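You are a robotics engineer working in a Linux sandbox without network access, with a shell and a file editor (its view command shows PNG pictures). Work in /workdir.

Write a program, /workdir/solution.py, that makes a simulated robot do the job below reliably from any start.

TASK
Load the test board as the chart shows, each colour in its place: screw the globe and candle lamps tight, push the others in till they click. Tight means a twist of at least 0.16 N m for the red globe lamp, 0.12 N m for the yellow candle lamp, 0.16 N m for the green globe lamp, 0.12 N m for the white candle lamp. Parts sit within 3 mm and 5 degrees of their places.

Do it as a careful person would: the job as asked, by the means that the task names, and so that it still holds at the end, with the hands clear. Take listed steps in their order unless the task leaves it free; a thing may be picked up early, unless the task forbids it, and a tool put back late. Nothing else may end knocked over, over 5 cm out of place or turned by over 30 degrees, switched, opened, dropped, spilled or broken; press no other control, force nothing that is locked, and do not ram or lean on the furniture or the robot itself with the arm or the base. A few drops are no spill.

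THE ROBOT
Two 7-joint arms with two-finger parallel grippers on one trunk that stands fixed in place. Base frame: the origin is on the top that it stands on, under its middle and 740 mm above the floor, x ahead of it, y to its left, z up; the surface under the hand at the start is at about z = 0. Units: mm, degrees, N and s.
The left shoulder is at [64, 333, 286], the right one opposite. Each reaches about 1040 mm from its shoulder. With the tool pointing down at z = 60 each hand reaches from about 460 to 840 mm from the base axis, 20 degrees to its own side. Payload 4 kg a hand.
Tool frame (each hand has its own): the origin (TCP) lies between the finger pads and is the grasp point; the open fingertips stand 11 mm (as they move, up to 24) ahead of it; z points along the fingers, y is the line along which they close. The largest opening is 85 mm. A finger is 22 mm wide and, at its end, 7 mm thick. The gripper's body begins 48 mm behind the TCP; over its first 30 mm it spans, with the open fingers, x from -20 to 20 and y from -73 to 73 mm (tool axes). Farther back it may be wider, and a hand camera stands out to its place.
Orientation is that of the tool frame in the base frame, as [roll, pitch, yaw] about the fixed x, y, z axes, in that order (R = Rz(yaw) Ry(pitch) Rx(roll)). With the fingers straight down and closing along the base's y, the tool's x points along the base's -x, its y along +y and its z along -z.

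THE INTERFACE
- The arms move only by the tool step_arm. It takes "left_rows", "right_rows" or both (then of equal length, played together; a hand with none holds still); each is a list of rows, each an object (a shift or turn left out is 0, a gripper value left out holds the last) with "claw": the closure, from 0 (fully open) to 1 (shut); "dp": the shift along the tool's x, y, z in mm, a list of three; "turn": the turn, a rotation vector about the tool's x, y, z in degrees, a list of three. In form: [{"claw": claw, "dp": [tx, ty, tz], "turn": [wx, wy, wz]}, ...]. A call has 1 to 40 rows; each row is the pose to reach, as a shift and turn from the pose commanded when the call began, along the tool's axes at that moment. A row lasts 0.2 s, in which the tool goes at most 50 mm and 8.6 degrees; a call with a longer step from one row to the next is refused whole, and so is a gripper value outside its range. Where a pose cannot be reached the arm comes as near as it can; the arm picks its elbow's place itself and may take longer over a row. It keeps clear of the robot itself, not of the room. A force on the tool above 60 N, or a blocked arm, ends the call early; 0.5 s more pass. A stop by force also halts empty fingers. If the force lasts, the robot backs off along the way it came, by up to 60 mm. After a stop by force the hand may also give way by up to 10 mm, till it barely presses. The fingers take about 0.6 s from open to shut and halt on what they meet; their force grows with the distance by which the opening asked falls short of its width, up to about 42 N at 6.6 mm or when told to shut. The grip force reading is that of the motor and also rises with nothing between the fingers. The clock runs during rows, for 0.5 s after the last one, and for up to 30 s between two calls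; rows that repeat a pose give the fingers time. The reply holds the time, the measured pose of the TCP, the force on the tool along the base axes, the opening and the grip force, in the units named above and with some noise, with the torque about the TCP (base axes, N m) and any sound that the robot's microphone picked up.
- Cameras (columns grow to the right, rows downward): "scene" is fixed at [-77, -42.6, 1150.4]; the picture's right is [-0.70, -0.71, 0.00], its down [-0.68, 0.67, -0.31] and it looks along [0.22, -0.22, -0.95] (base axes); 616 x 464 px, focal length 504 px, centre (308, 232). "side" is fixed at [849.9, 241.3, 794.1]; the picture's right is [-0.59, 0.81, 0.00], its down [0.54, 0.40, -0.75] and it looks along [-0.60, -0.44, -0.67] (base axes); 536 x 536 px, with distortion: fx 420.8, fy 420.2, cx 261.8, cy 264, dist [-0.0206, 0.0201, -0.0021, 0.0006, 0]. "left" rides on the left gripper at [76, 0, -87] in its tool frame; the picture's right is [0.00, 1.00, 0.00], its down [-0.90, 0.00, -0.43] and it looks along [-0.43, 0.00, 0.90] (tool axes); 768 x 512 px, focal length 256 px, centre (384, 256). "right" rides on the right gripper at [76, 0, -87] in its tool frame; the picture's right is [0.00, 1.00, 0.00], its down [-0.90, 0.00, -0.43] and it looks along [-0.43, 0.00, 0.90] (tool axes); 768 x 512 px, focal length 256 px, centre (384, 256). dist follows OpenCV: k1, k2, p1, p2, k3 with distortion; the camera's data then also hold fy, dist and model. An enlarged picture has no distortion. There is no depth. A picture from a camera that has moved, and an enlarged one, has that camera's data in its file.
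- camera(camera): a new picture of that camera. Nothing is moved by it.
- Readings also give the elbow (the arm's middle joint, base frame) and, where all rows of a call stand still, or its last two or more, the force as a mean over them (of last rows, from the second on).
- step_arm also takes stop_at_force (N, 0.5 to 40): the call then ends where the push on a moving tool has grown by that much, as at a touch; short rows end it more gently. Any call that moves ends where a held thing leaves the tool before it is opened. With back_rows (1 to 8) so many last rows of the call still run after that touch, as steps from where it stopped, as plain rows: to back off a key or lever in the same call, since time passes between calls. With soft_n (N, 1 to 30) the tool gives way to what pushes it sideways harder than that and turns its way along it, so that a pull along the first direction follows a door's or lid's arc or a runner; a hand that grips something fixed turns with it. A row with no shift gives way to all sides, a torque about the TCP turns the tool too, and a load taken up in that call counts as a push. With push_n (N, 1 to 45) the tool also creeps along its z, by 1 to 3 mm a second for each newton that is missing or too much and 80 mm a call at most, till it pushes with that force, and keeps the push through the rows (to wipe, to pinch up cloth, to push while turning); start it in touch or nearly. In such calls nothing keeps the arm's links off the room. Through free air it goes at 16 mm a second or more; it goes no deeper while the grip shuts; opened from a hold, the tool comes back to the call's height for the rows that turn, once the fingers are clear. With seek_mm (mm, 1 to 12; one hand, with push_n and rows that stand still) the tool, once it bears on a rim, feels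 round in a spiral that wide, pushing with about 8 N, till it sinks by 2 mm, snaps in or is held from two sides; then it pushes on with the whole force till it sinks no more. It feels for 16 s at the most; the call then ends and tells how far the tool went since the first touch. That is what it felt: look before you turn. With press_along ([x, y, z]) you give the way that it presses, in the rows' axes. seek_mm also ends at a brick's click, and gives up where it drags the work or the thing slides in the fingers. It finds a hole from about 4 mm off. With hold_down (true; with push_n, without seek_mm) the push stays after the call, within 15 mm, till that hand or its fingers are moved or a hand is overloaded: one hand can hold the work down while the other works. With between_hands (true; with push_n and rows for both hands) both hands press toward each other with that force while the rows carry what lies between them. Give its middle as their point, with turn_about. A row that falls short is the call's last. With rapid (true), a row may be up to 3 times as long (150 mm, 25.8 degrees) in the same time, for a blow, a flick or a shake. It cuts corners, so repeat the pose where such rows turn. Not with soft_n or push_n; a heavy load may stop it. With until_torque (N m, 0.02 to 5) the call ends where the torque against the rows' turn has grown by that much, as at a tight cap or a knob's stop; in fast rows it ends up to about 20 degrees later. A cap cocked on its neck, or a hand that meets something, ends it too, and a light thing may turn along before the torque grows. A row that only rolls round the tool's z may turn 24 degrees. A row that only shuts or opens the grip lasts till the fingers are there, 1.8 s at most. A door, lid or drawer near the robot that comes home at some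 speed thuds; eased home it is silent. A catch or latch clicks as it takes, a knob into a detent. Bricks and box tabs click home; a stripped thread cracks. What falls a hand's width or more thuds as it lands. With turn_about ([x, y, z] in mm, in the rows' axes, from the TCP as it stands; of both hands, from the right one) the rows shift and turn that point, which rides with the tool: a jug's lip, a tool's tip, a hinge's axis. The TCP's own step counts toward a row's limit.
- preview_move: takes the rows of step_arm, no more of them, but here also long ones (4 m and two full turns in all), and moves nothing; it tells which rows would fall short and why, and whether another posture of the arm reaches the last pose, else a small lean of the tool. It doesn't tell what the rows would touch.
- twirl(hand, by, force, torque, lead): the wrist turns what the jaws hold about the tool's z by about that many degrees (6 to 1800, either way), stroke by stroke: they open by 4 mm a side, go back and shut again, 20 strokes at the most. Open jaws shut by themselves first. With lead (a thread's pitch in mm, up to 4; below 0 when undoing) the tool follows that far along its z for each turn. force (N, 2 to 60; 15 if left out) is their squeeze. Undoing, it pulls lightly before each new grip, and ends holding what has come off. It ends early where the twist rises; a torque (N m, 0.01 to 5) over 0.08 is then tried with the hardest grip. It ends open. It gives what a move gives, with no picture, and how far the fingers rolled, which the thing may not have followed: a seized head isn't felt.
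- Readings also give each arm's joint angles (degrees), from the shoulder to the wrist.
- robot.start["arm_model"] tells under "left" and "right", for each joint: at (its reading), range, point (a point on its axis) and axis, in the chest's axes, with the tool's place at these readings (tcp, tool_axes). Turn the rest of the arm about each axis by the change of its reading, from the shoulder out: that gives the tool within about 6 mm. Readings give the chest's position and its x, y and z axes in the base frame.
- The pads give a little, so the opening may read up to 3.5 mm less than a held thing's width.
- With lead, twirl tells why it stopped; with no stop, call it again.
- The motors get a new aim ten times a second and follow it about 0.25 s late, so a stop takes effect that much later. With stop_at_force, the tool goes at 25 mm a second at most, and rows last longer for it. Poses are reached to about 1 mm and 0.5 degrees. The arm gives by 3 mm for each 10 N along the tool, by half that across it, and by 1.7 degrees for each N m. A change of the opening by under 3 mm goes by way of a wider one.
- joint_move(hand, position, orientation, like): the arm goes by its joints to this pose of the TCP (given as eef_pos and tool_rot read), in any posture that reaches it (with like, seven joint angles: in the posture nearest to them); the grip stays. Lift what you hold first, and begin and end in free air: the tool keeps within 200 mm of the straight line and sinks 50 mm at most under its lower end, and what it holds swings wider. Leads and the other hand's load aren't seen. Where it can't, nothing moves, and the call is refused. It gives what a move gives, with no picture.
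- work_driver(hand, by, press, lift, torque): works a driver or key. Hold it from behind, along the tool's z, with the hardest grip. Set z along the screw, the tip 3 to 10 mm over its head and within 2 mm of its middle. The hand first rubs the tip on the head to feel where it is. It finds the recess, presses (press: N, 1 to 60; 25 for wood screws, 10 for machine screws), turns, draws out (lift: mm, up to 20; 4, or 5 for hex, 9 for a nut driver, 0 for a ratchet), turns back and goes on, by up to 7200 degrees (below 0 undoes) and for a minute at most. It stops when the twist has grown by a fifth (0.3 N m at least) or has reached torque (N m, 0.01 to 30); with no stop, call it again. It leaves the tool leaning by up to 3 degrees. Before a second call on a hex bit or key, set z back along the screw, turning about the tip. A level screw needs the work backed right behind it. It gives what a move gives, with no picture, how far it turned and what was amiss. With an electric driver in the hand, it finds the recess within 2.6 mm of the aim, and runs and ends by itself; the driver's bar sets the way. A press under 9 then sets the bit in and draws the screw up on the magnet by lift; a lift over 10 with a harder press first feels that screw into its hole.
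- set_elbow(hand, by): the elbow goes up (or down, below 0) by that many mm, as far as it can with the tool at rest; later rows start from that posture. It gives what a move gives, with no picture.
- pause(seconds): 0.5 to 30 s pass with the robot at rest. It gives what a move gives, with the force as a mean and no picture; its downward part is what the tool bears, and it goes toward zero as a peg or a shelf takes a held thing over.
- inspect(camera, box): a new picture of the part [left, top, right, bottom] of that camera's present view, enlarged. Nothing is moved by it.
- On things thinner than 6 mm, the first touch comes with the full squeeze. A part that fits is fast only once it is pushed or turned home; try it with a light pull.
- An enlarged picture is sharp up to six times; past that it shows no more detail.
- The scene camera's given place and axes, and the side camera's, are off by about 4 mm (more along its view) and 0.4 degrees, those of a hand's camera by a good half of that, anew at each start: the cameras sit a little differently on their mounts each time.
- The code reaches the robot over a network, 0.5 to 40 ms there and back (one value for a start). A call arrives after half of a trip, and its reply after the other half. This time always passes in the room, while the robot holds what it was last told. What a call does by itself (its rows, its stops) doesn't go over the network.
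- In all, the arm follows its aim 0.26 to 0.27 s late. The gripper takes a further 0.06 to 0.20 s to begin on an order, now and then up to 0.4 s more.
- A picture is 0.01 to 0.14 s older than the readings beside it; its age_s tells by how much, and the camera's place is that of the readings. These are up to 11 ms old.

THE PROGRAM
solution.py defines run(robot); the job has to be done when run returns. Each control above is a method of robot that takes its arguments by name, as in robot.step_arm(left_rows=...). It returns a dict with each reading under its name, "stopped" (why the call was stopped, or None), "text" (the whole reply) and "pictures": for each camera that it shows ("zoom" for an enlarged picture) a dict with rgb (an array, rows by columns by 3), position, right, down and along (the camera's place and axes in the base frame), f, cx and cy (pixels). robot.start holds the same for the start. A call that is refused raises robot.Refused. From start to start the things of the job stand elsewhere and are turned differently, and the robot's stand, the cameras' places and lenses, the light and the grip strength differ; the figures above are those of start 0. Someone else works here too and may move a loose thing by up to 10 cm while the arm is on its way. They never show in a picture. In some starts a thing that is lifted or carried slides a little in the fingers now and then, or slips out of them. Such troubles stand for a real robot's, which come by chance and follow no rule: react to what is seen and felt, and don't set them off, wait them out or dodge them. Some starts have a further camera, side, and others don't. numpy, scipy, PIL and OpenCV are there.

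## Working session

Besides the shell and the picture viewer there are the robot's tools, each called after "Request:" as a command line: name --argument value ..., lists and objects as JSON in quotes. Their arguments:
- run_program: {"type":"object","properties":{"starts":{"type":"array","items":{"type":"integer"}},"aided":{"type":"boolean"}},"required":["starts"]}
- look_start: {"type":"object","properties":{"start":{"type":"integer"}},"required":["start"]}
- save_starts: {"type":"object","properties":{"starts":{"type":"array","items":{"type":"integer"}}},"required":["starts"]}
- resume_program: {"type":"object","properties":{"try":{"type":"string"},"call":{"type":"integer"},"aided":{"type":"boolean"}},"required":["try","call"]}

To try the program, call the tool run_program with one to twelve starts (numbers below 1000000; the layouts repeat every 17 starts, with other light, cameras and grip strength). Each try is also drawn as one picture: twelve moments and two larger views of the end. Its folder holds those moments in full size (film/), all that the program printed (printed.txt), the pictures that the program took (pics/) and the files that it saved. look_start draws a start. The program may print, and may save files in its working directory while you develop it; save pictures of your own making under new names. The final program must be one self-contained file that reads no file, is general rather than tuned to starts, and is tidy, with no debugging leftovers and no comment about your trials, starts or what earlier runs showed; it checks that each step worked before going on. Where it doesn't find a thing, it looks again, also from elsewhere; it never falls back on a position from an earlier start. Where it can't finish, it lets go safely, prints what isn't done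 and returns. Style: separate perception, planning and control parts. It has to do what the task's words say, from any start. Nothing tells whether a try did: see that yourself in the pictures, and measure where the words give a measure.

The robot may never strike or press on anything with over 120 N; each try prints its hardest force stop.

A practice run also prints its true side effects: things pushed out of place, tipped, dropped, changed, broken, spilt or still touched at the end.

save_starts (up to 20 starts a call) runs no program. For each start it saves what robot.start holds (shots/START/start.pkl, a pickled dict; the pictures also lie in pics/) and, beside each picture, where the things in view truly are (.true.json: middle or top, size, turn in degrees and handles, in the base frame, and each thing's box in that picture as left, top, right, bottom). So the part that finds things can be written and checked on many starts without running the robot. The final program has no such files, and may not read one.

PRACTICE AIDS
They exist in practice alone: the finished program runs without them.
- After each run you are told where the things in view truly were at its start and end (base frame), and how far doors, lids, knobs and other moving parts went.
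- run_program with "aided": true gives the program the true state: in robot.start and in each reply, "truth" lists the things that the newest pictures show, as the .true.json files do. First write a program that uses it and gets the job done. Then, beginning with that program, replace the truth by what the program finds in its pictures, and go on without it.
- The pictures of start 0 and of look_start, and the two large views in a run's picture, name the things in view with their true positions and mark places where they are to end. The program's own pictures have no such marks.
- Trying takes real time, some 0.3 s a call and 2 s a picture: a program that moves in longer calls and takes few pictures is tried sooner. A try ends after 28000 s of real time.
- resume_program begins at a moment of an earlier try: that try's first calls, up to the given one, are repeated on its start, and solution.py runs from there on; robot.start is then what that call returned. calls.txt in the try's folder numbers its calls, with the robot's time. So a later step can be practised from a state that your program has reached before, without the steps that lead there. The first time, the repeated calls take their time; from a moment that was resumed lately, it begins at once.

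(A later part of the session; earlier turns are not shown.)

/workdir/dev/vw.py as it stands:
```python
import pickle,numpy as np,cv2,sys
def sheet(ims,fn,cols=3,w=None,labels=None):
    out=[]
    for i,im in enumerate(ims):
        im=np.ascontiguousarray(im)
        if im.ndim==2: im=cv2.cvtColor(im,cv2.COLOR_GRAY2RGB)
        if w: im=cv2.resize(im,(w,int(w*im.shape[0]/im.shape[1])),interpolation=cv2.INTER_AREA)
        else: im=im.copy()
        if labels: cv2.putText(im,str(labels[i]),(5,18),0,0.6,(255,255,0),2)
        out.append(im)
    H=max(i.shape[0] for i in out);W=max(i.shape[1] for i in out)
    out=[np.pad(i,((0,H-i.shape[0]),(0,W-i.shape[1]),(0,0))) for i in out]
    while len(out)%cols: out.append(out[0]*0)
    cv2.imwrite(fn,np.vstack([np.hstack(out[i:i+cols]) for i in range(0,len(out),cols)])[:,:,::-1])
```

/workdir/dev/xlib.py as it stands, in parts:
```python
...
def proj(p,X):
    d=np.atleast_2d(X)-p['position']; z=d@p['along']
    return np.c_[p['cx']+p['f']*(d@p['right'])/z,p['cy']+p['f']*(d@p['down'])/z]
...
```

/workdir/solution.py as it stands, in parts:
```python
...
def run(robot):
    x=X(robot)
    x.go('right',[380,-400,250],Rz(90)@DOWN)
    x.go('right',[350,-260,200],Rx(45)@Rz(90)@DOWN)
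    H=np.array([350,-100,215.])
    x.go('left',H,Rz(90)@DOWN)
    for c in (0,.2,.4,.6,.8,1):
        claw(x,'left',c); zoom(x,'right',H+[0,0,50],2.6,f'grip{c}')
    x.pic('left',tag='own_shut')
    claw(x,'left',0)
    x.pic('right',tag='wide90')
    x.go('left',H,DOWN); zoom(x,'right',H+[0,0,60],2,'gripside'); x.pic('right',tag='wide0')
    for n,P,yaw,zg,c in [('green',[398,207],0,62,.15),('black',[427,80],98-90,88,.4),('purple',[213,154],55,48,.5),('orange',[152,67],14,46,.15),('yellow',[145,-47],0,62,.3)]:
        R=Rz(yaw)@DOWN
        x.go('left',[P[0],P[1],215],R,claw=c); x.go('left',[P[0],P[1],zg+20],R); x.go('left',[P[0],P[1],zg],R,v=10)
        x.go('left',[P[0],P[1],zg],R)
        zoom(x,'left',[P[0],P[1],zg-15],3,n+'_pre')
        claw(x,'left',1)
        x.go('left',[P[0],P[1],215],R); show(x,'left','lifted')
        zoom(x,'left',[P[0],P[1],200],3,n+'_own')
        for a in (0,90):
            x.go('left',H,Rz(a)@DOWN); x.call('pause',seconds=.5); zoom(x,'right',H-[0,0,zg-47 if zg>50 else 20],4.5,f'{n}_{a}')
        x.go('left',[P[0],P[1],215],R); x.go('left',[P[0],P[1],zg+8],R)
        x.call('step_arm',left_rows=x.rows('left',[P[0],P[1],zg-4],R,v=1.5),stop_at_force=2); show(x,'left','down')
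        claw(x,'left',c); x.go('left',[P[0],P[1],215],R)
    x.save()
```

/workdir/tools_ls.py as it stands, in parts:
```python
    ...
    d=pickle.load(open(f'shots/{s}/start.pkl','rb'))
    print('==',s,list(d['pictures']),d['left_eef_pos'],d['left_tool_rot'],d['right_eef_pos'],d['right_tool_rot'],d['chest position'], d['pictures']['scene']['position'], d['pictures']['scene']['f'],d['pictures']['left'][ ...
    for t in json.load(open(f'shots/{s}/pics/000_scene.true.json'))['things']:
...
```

Request:
run_program --starts '[0]'

```text
start 0: the program ran to its end; ended at 139 s after 116 calls; force stops 0; side effects: none; picture: runs/005_start0/film.png
truly, at the start (base frame, mm): blue spot lamp middle [404.0, -424.0, 24.0], turned -48.0 degrees; orange spot lamp middle [152.0, 67.0, 24.0], turned 104.0 degrees; pink capsule lamp middle [112.0, -631.0, 29.0], turned 102.0 degrees; purple capsule lamp middle [213.0, 154.0, 29.0], turned 55.0 degrees; red globe lamp middle [322.0, -505.0, 50.0], turned -112.0 degrees; yellow candle lamp middle [145.0, -47.0, 47.0], turned 106.0 degrees; green globe lamp middle [398.0, 207.0, 44.0], turned -127.0 degrees; white candle lamp middle [416.0, -313.0, 47.0], turned -49.0 degrees; black tube lamp middle [427.0, 80.0, 51.0], turned -82.0 degrees; teal tube lamp middle [486.0, -653.0, 51.0], turned 72.0 degrees; loading chart middle [564.0, -150.0, 133.0], turned -88.0 degrees; lamp carrier middle [310.0, 65.0, 13.0], turned -90.0 degrees; lamp carrier middle [331.0, -593.0, 13.0], turned -86.0 degrees; parts crate middle [620.0, -710.0, 45.0], turned -92.0 degrees
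truly, at the end (base frame, mm): blue spot lamp middle [404.0, -424.0, 24.0], turned -48.0 degrees; orange spot lamp middle [152.0, 67.0, 24.0], turned 90.0 degrees; pink capsule lamp middle [112.0, -631.0, 29.0], turned 102.0 degrees; purple capsule lamp middle [214.0, 152.0, 29.0], turned 56.0 degrees; red globe lamp middle [322.0, -505.0, 50.0], turned -112.0 degrees; yellow candle lamp middle [192.0, -29.0, 18.0], turned 121.0 degrees; green globe lamp middle [397.0, 207.0, 44.0], turned -127.0 degrees; white candle lamp middle [416.0, -313.0, 47.0], turned -49.0 degrees; black tube lamp middle [428.0, 80.0, 51.0], turned -82.0 degrees; teal tube lamp middle [486.0, -653.0, 51.0], turned 72.0 degrees; loading chart middle [564.0, -150.0, 133.0], turned -88.0 degrees; lamp carrier middle [310.0, 65.0, 13.0], turned -90.0 degrees; lamp carrier middle [331.0, -593.0, 13.0], turned -86.0 degrees
w0.15 t 112.4 p [152.3, 66.8, 44.9] [-180.0, 0.1, -166.1] w 73.0 g 0.0 F [0.3, -0.2, 0.1] T [0.01, -0.04, -0.05] stop None {} 0.8
go left [152  67 215] err [0.1 0.5 0.8] 0.28 None t 113.9 J [63.5, 2.9, -7.4, 122.2, 0.6, 54.7, 94.8] F [0.3, 0.5, 0.1] pics [] 1.05
go left [145 -47 215] err [ 0.9 -0.8 -0.3] 0.58 None t 115.3 J [70.0, 17.2, -8.7, 104.5, 2.6, 58.8, 100.0] F [0.8, 0.5, 0.7] pics [] 1.39
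go left [145 -47  82] err [-1.6 -0.4 -1.3] 0.24 None t 116.6 J [72.7, 30.3, -6.5, 115.6, 5.9, 34.5, 97.0] F [1.0, -0.5, -0.4] pics [] 1.17
go left [145 -47  62] err [1.4 0.6 0.3] 0.24 None t 117.5 J [72.5, 32.6, -6.2, 116.6, 6.7, 31.2, 96.7] F [-0.2, -0.5, -0.1] pics [] 0.67
go left [145 -47  62] err [-0.4 -1.2  0.7] 0.47 None t 118.3 J [72.3, 32.6, -6.5, 116.6, 6.2, 30.9, 96.6] F [0.3, 0.1, 0.7] pics [] 0.57
claw1.00 t 120.0 p [144.5, -47.5, 62.6] [-179.7, -0.2, -179.7] w 33.4 g 41.6 F [0.2, -0.6, 0.0] T [-0.03, 0.02, -0.01] stop None {} 1.4
go left [145 -47 215] err [0.3 0.1 0.7] 0.1 None t 121.3 J [70.2, 16.8, -8.9, 105.0, 3.1, 58.5, 99.7] F [-0.3, 0.1, -0.8] pics [] 2.04
lifted t 121.3 p [145.3, -46.9, 215.7] [-180.0, 0.1, -180.0] w 33.4 g 41.3 F [-0.3, 0.1, -0.8] T [0.0, 0.0, -0.01] stop None {} 2.0
go left [ 350. -100.  215.] err [-2.   0.  -0.3] 0.14 None t 123.8 J [53.2, 32.6, -4.9, 79.2, 3.0, 68.3, 121.6] F [-0.3, -0.7, -0.3] pics [] 2.65
go left [ 350. -100.  215.] err [1.  0.2 0.1] 0.28 None t 128.0 J [65.2, 32.8, 16.1, 79.6, -9.5, 68.9, 41.9] F [0.2, -0.1, 0.2] pics [] 2.94
go left [145 -47 215] err [ 0.7 -0.5 -1.5] 0.22 None t 132.8 J [70.6, 17.1, -8.2, 104.9, 2.7, 58.4, 100.2] F [0.6, 0.0, -0.4] pics [] 3.84
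go left [145 -47  70] err [ 0.9  0.7 -0.4] 0.22 None t 134.2 J [73.0, 31.5, -5.5, 116.6, 5.5, 32.0, 97.6] F [0.7, 0.7, -0.3] pics [] 1.6
down t 136.2 p [145.1, -47.7, 62.6] [-179.8, 0.1, -180.0] w 33.4 g 41.4 F [0.2, -0.6, 0.0] T [-0.03, -0.02, -0.01] stop stopped in row 7 (left hand): the force on the tool changed by as much as was asked; the commanded pose now lies on the row's line, as far along as the tool got {'stopped in row 7 (left hand)': "the force on the tool changed by as much as was asked; the commanded pose now lies on the row's line, as far along as the tool got"} 1.8
claw0.30 t 137.4 p [145.1, -47.6, 62.6] [-179.8, 0.1, -180.0] w 59.4 g 0.1 F [0.6, -0.4, 0.2] T [0.02, 0.0, 0.0] stop None {} 1.4
go left [145 -47 215] err [ 0.6 -0.1 -0.4] 0.2 None t 138.7 J [69.4, 17.0, -9.9, 104.9, 3.6, 58.4, 99.2] F [-0.4, 0.1, -0.2] pics [] 1.09
```

```bash
cd /workdir; grep -v '^go' runs/005_start0/printed.txt | cut -c1-170; python3 - <<'E'
import sys; sys.path.insert(0,'dev')
from vw import *
L=pickle.load(open('runs/005_start0/log.pkl','rb'))
S=L[:10]
sheet([l['pic']['rgb'] for l in S if l['tag'] not in ('grip0.2',)],'v/a.png',3,640,[l['tag'] for l in S if l['tag'] not in ('grip0.2',)])
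S=[l for l in L[10:] if 'pre' not in l['tag']]
sheet([l['pic']['rgb'] for l in S],'v/b.png',3,600,[l['tag'] for l in S])
E
```

```text
claw0.00 t 8.5 p [350.1, -99.9, 214.5] [179.9, 0.0, -90.1] w 85.0 g 0.2 F [-0.8, -0.2, 0.0] T [-0.02, -0.02, -0.01] stop None {} 1.2
claw0.20 t 9.5 p [350.1, -99.9, 214.5] [179.9, 0.0, -90.1] w 68.6 g 0.0 F [-1.0, -0.3, 0.6] T [0.03, -0.02, 0.0] stop None {} 0.7
claw0.40 t 10.7 p [350.1, -99.9, 214.4] [179.9, 0.0, -90.1] w 51.4 g 0.1 F [0.4, -1.0, -0.7] T [0.03, 0.01, 0.03] stop None {} 0.8
claw0.60 t 11.8 p [350.1, -99.9, 214.5] [179.9, 0.0, -90.1] w 34.4 g 0.2 F [0.1, -0.1, 0.5] T [0.02, -0.01, 0.01] stop None {} 1.1
claw0.80 t 12.8 p [350.1, -99.9, 214.5] [179.9, 0.0, -90.1] w 17.1 g 0.1 F [-0.5, 0.2, -0.4] T [-0.02, 0.02, 0.05] stop None {} 0.7
claw1.00 t 13.8 p [350.1, -99.9, 214.5] [179.9, 0.0, -90.1] w 0.0 g 31.0 F [0.9, -0.1, 0.7] T [0.01, 0.02, 0.01] stop None {} 0.9
claw0.00 t 15.2 p [350.1, -99.9, 214.4] [179.9, 0.0, -90.1] w 84.8 g 0.1 F [-0.5, -0.2, -0.2] T [0.03, 0.0, 0.02] stop None {} 1.2
claw1.00 t 25.3 p [398.7, 206.5, 62.4] [-179.8, 0.1, -179.9] w 47.9 g 41.2 F [-0.4, -0.7, -0.6] T [0.03, 0.0, 0.02] stop None {} 1.8
lifted t 26.6 p [397.3, 206.9, 215.4] [179.9, 0.2, 179.6] w 47.9 g 40.3 F [0.2, 0.2, 0.2] T [0.02, 0.0, 0.02] stop None {} 1.9
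down t 40.4 p [397.6, 206.8, 59.6] [-179.8, 0.4, 180.0] w 47.9 g 40.4 F [-0.5, 0.8, 0.4] T [0.03, 0.01, -0.01] stop None {} 2.4
claw0.15 t 41.5 p [397.6, 206.8, 59.6] [-179.8, 0.4, 180.0] w 72.5 g 0.0 F [0.4, 0.8, 0.4] T [0.0, 0.03, 0.01] stop None {} 1.8
claw1.00 t 48.7 p [427.0, 80.1, 88.3] [179.9, 0.0, -172.0] w 26.2 g 42.3 F [-0.3, 0.9, -0.6] T [-0.04, 0.01, 0.02] stop None {} 1.2
lifted t 50.0 p [425.4, 80.7, 214.6] [179.9, 0.0, -172.0] w 26.2 g 41.5 F [0.1, -0.1, 0.0] T [-0.01, 0.01, -0.01] stop None {} 2.1
down t 64.2 p [427.3, 79.7, 88.3] [179.9, 0.1, -172.0] w 26.2 g 41.7 F [0.3, 0.8, -0.1] T [0.01, 0.0, 0.0] stop stopped in row 7 (left hand): the force on the tool change
claw0.40 t 65.1 p [427.3, 79.7, 88.2] [179.9, 0.1, -172.0] w 51.0 g 0.1 F [0.3, -0.1, 0.7] T [-0.03, 0.0, 0.02] stop None {} 1.6
claw1.00 t 72.9 p [213.2, 154.4, 48.2] [-179.9, -0.1, -125.3] w 16.4 g 42.0 F [1.1, 0.3, -0.4] T [-0.05, -0.03, 0.0] stop None {} 1.7
lifted t 74.5 p [212.8, 154.6, 215.4] [-179.9, 0.0, -124.8] w 16.4 g 42.1 F [-0.5, -0.1, 0.6] T [0.01, 0.0, -0.02] stop None {} 1.8
down t 87.4 p [212.6, 153.8, 48.1] [180.0, 0.0, -124.9] w 16.4 g 41.9 F [0.1, 0.1, 1.4] T [-0.02, 0.04, -0.01] stop stopped in row 8 (left hand): the force on the tool ch
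claw0.50 t 88.5 p [213.5, 152.8, 48.0] [180.0, 0.0, -124.9] w 42.6 g 0.1 F [0.6, 0.2, 0.4] T [-0.03, 0.03, 0.02] stop None {} 1.4
claw1.00 t 96.5 p [152.5, 66.9, 45.8] [180.0, -0.2, -166.1] w 49.3 g 41.8 F [0.9, -1.0, 0.2] T [-0.01, 0.03, 0.0] stop None {} 1.4
lifted t 98.0 p [151.5, 66.8, 214.5] [180.0, 0.3, -166.1] w 49.1 g 40.5 F [-0.7, -0.6, 0.2] T [0.02, 0.01, 0.0] stop None {} 1.7
down t 111.5 p [152.3, 66.8, 44.9] [-180.0, 0.1, -166.1] w 48.1 g 36.7 F [-0.5, 0.3, 0.3] T [-0.01, -0.01, 0.02] stop stopped in row 9 (left hand): the force on the tool 
claw0.15 t 112.4 p [152.3, 66.8, 44.9] [-180.0, 0.1, -166.1] w 73.0 g 0.0 F [0.3, -0.2, 0.1] T [0.01, -0.04, -0.05] stop None {} 0.8
claw1.00 t 120.0 p [144.5, -47.5, 62.6] [-179.7, -0.2, -179.7] w 33.4 g 41.6 F [0.2, -0.6, 0.0] T [-0.03, 0.02, -0.01] stop None {} 1.4
lifted t 121.3 p [145.3, -46.9, 215.7] [-180.0, 0.1, -180.0] w 33.4 g 41.3 F [-0.3, 0.1, -0.8] T [0.0, 0.0, -0.01] stop None {} 2.0
down t 136.2 p [145.1, -47.7, 62.6] [-179.8, 0.1, -180.0] w 33.4 g 41.4 F [0.2, -0.6, 0.0] T [-0.03, -0.02, -0.01] stop stopped in row 7 (left hand): the force on the too
claw0.30 t 137.4 p [145.1, -47.6, 62.6] [-179.8, 0.1, -180.0] w 59.4 g 0.1 F [0.6, -0.4, 0.2] T [0.02, 0.0, 0.0] stop None {} 1.4
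```

View /workdir/v/a.png

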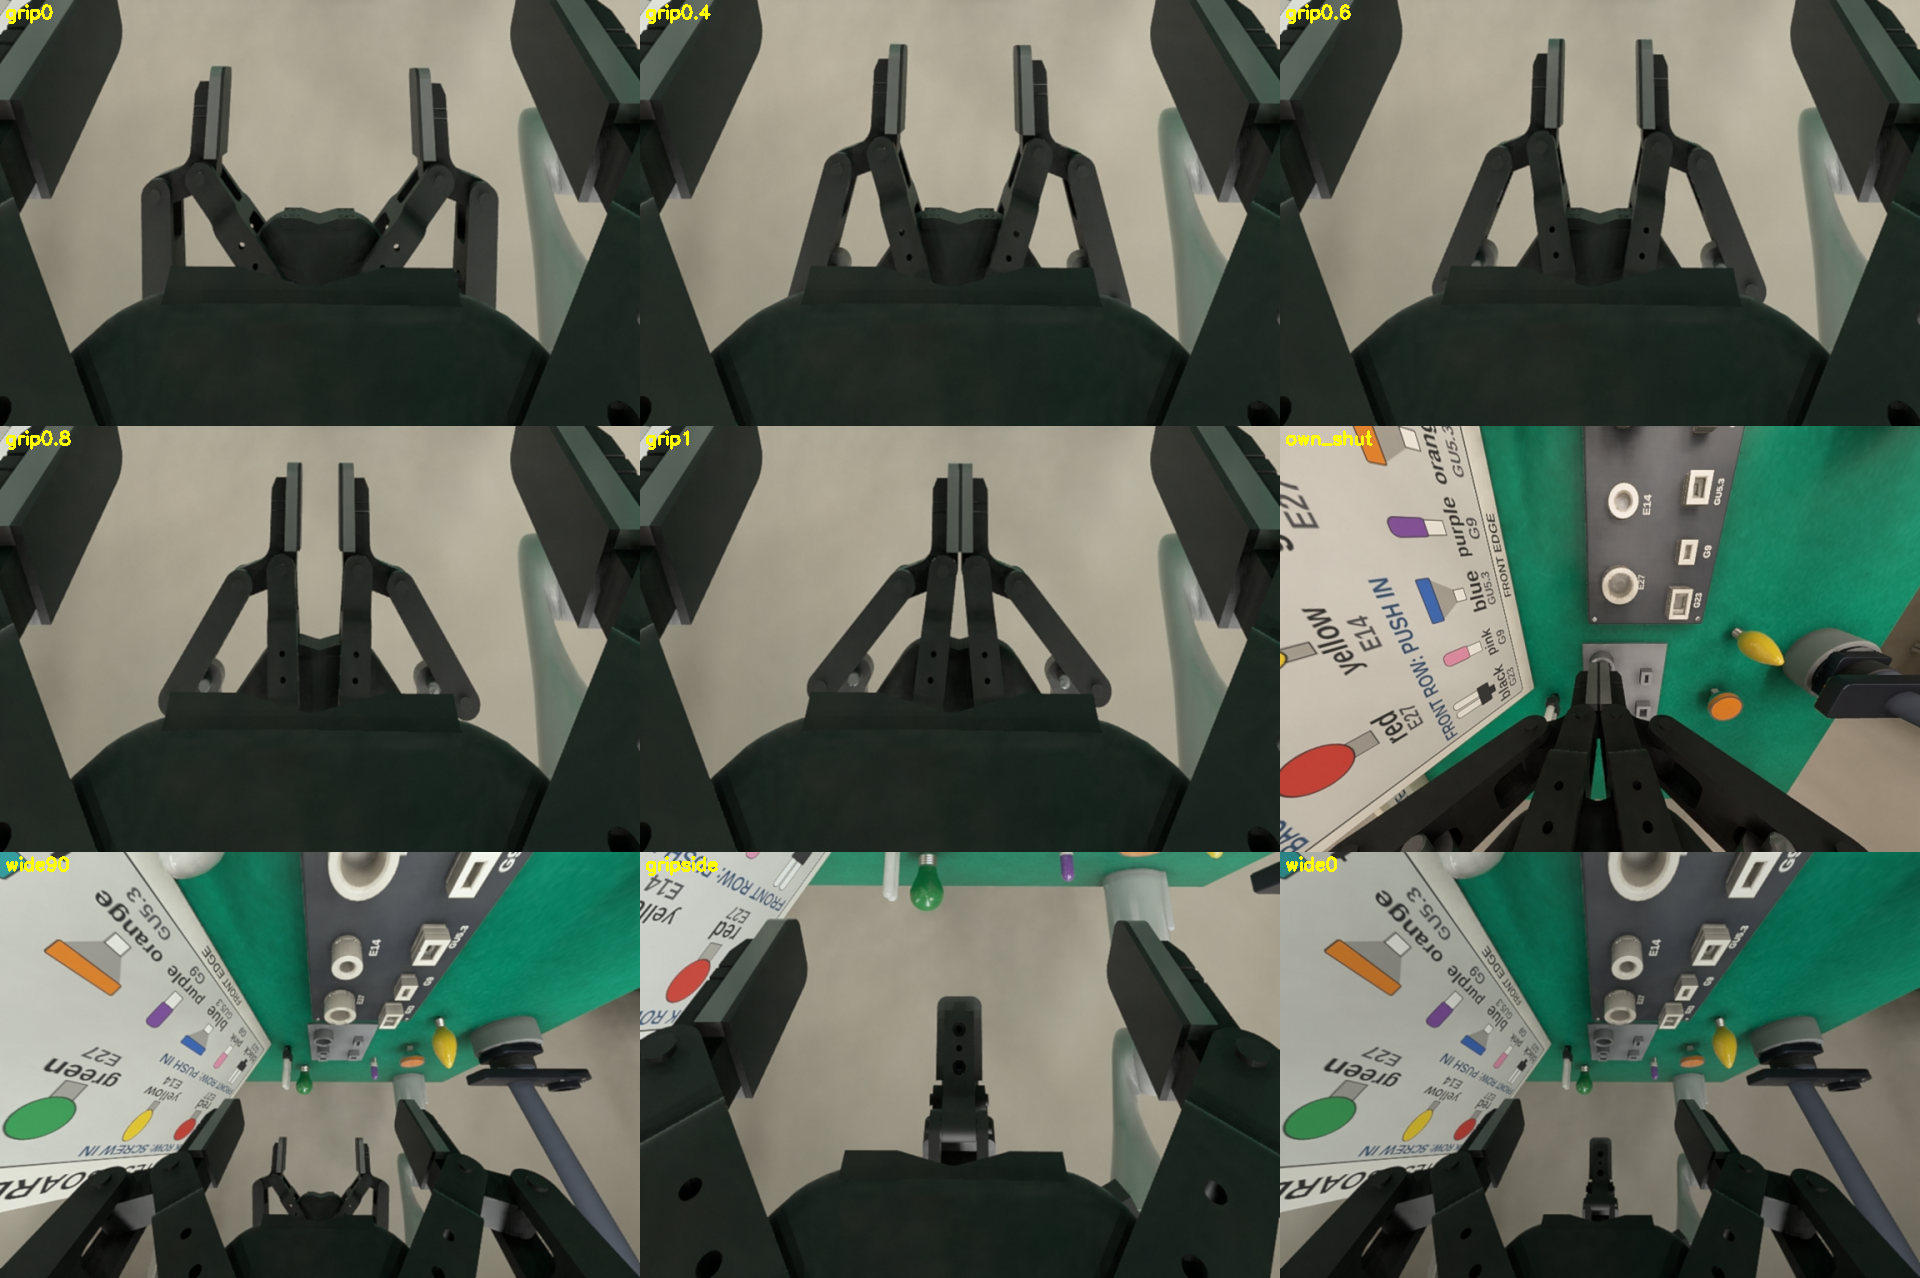

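View /workdir/v/b.png

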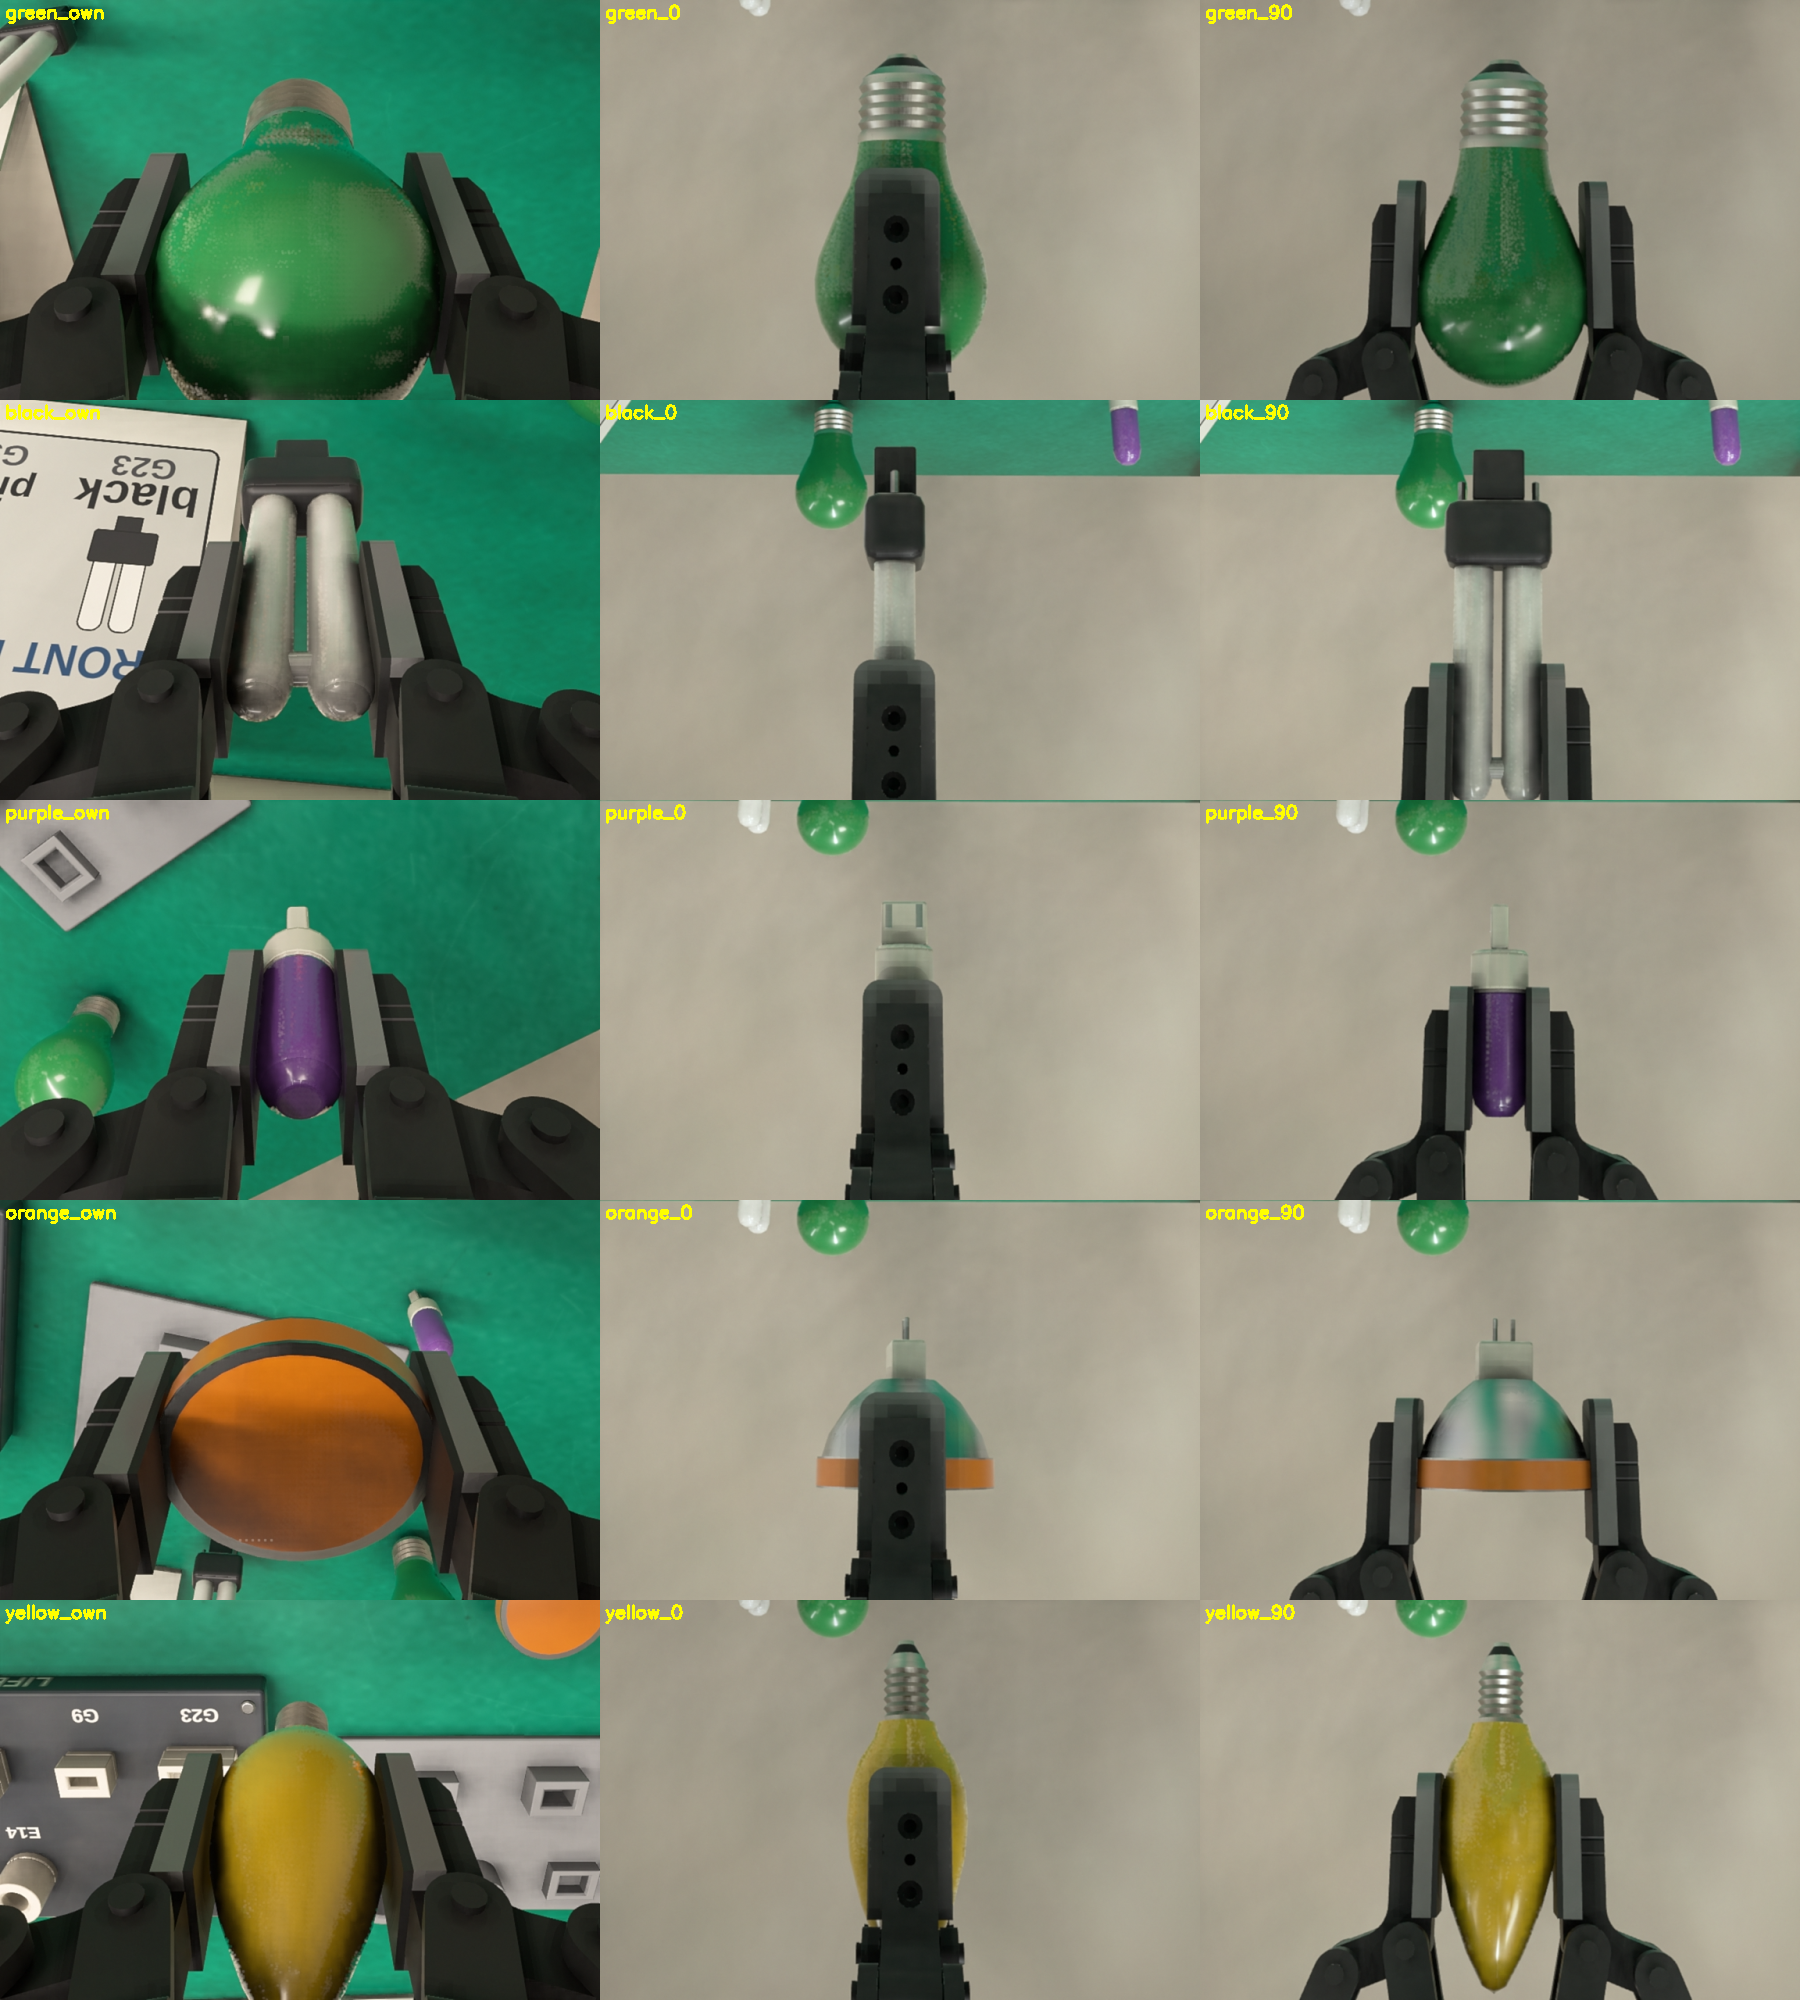

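```bash
cd /workdir; cat > dev/t3.py <<'E'
import sys; sys.path.insert(0,'dev')
from vw import *
from xlib import *
L=pickle.load(open('runs/005_start0/log.pkl','rb'))
def rect(l,xr,zr,k,z0):
    t=np.array(l['state']['left_eef_pos'])
    xs=np.arange(xr[0],xr[1],1/k); zs=np.arange(zr[1],zr[0],-1/k)
    Xg,Zg=np.meshgrid(xs,zs); P=np.c_[Xg.ravel()+t[0],np.full(Xg.size,t[1]),Zg.ravel()+t[2]-z0]
    u=proj(l['pic'],P).reshape(*Xg.shape,2).astype(np.float32)-.5
    im=cv2.remap(l['pic']['rgb'],u[...,0],u[...,1],cv2.INTER_CUBIC)
    im=(255*(im/255.)**.7).astype(np.uint8); o=im.copy()
    for x in range(xr[0],xr[1],5):
        cv2.line(o,(int((x-xr[0])*k),0),(int((x-xr[0])*k),im.shape[0]),(255,0,0) if x%10==0 else (0,0,255),1)
    for z in range(zr[0],zr[1],5):
        cv2.line(o,(0,int((zr[1]-z)*k)),(im.shape[1],int((zr[1]-z)*k)),(255,0,0) if z%10==0 else (0,0,255),1)
    im=cv2.addWeighted(im,.7,o,.3,0)
    for x in range(xr[0],xr[1],10): cv2.putText(im,str(x),(int((x-xr[0])*k),12),0,.4,(0,0,0),1)
    for z in range(zr[0],zr[1],10): cv2.putText(im,str(z),(0,int((zr[1]-z)*k)),0,.4,(0,0,0),1)
    return im
D={l['tag']:l for l in L}
sheet([rect(D['green_90'],(-30,30),(-5,105),8,62.4),rect(D['yellow_90'],(-30,30),(-5,105),8,62.6),rect(D['black_90'],(-30,30),(-5,105),8,88.3),rect(D['black_0'],(-30,30),(-5,105),8,88.3)],'v/a.png',4)
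sheet([rect(D['purple_90'],(-20,20),(-5,65),10,48.2),rect(D['purple_0'],(-20,20),(-5,65),10,48.2),rect(D['orange_90'],(-30,30),(-5,65),10,45.8),rect(D['orange_0'],(-30,30),(-5,65),10,45.8)],'v/b.png',4)
sheet([rect(D[t],(-80,80),(-30,90),4,0) for t in ('grip0','grip0.4','grip0.8','gripside')],'v/c.png',2)
E
python3 dev/t3.py
```

```text
(no output)
```

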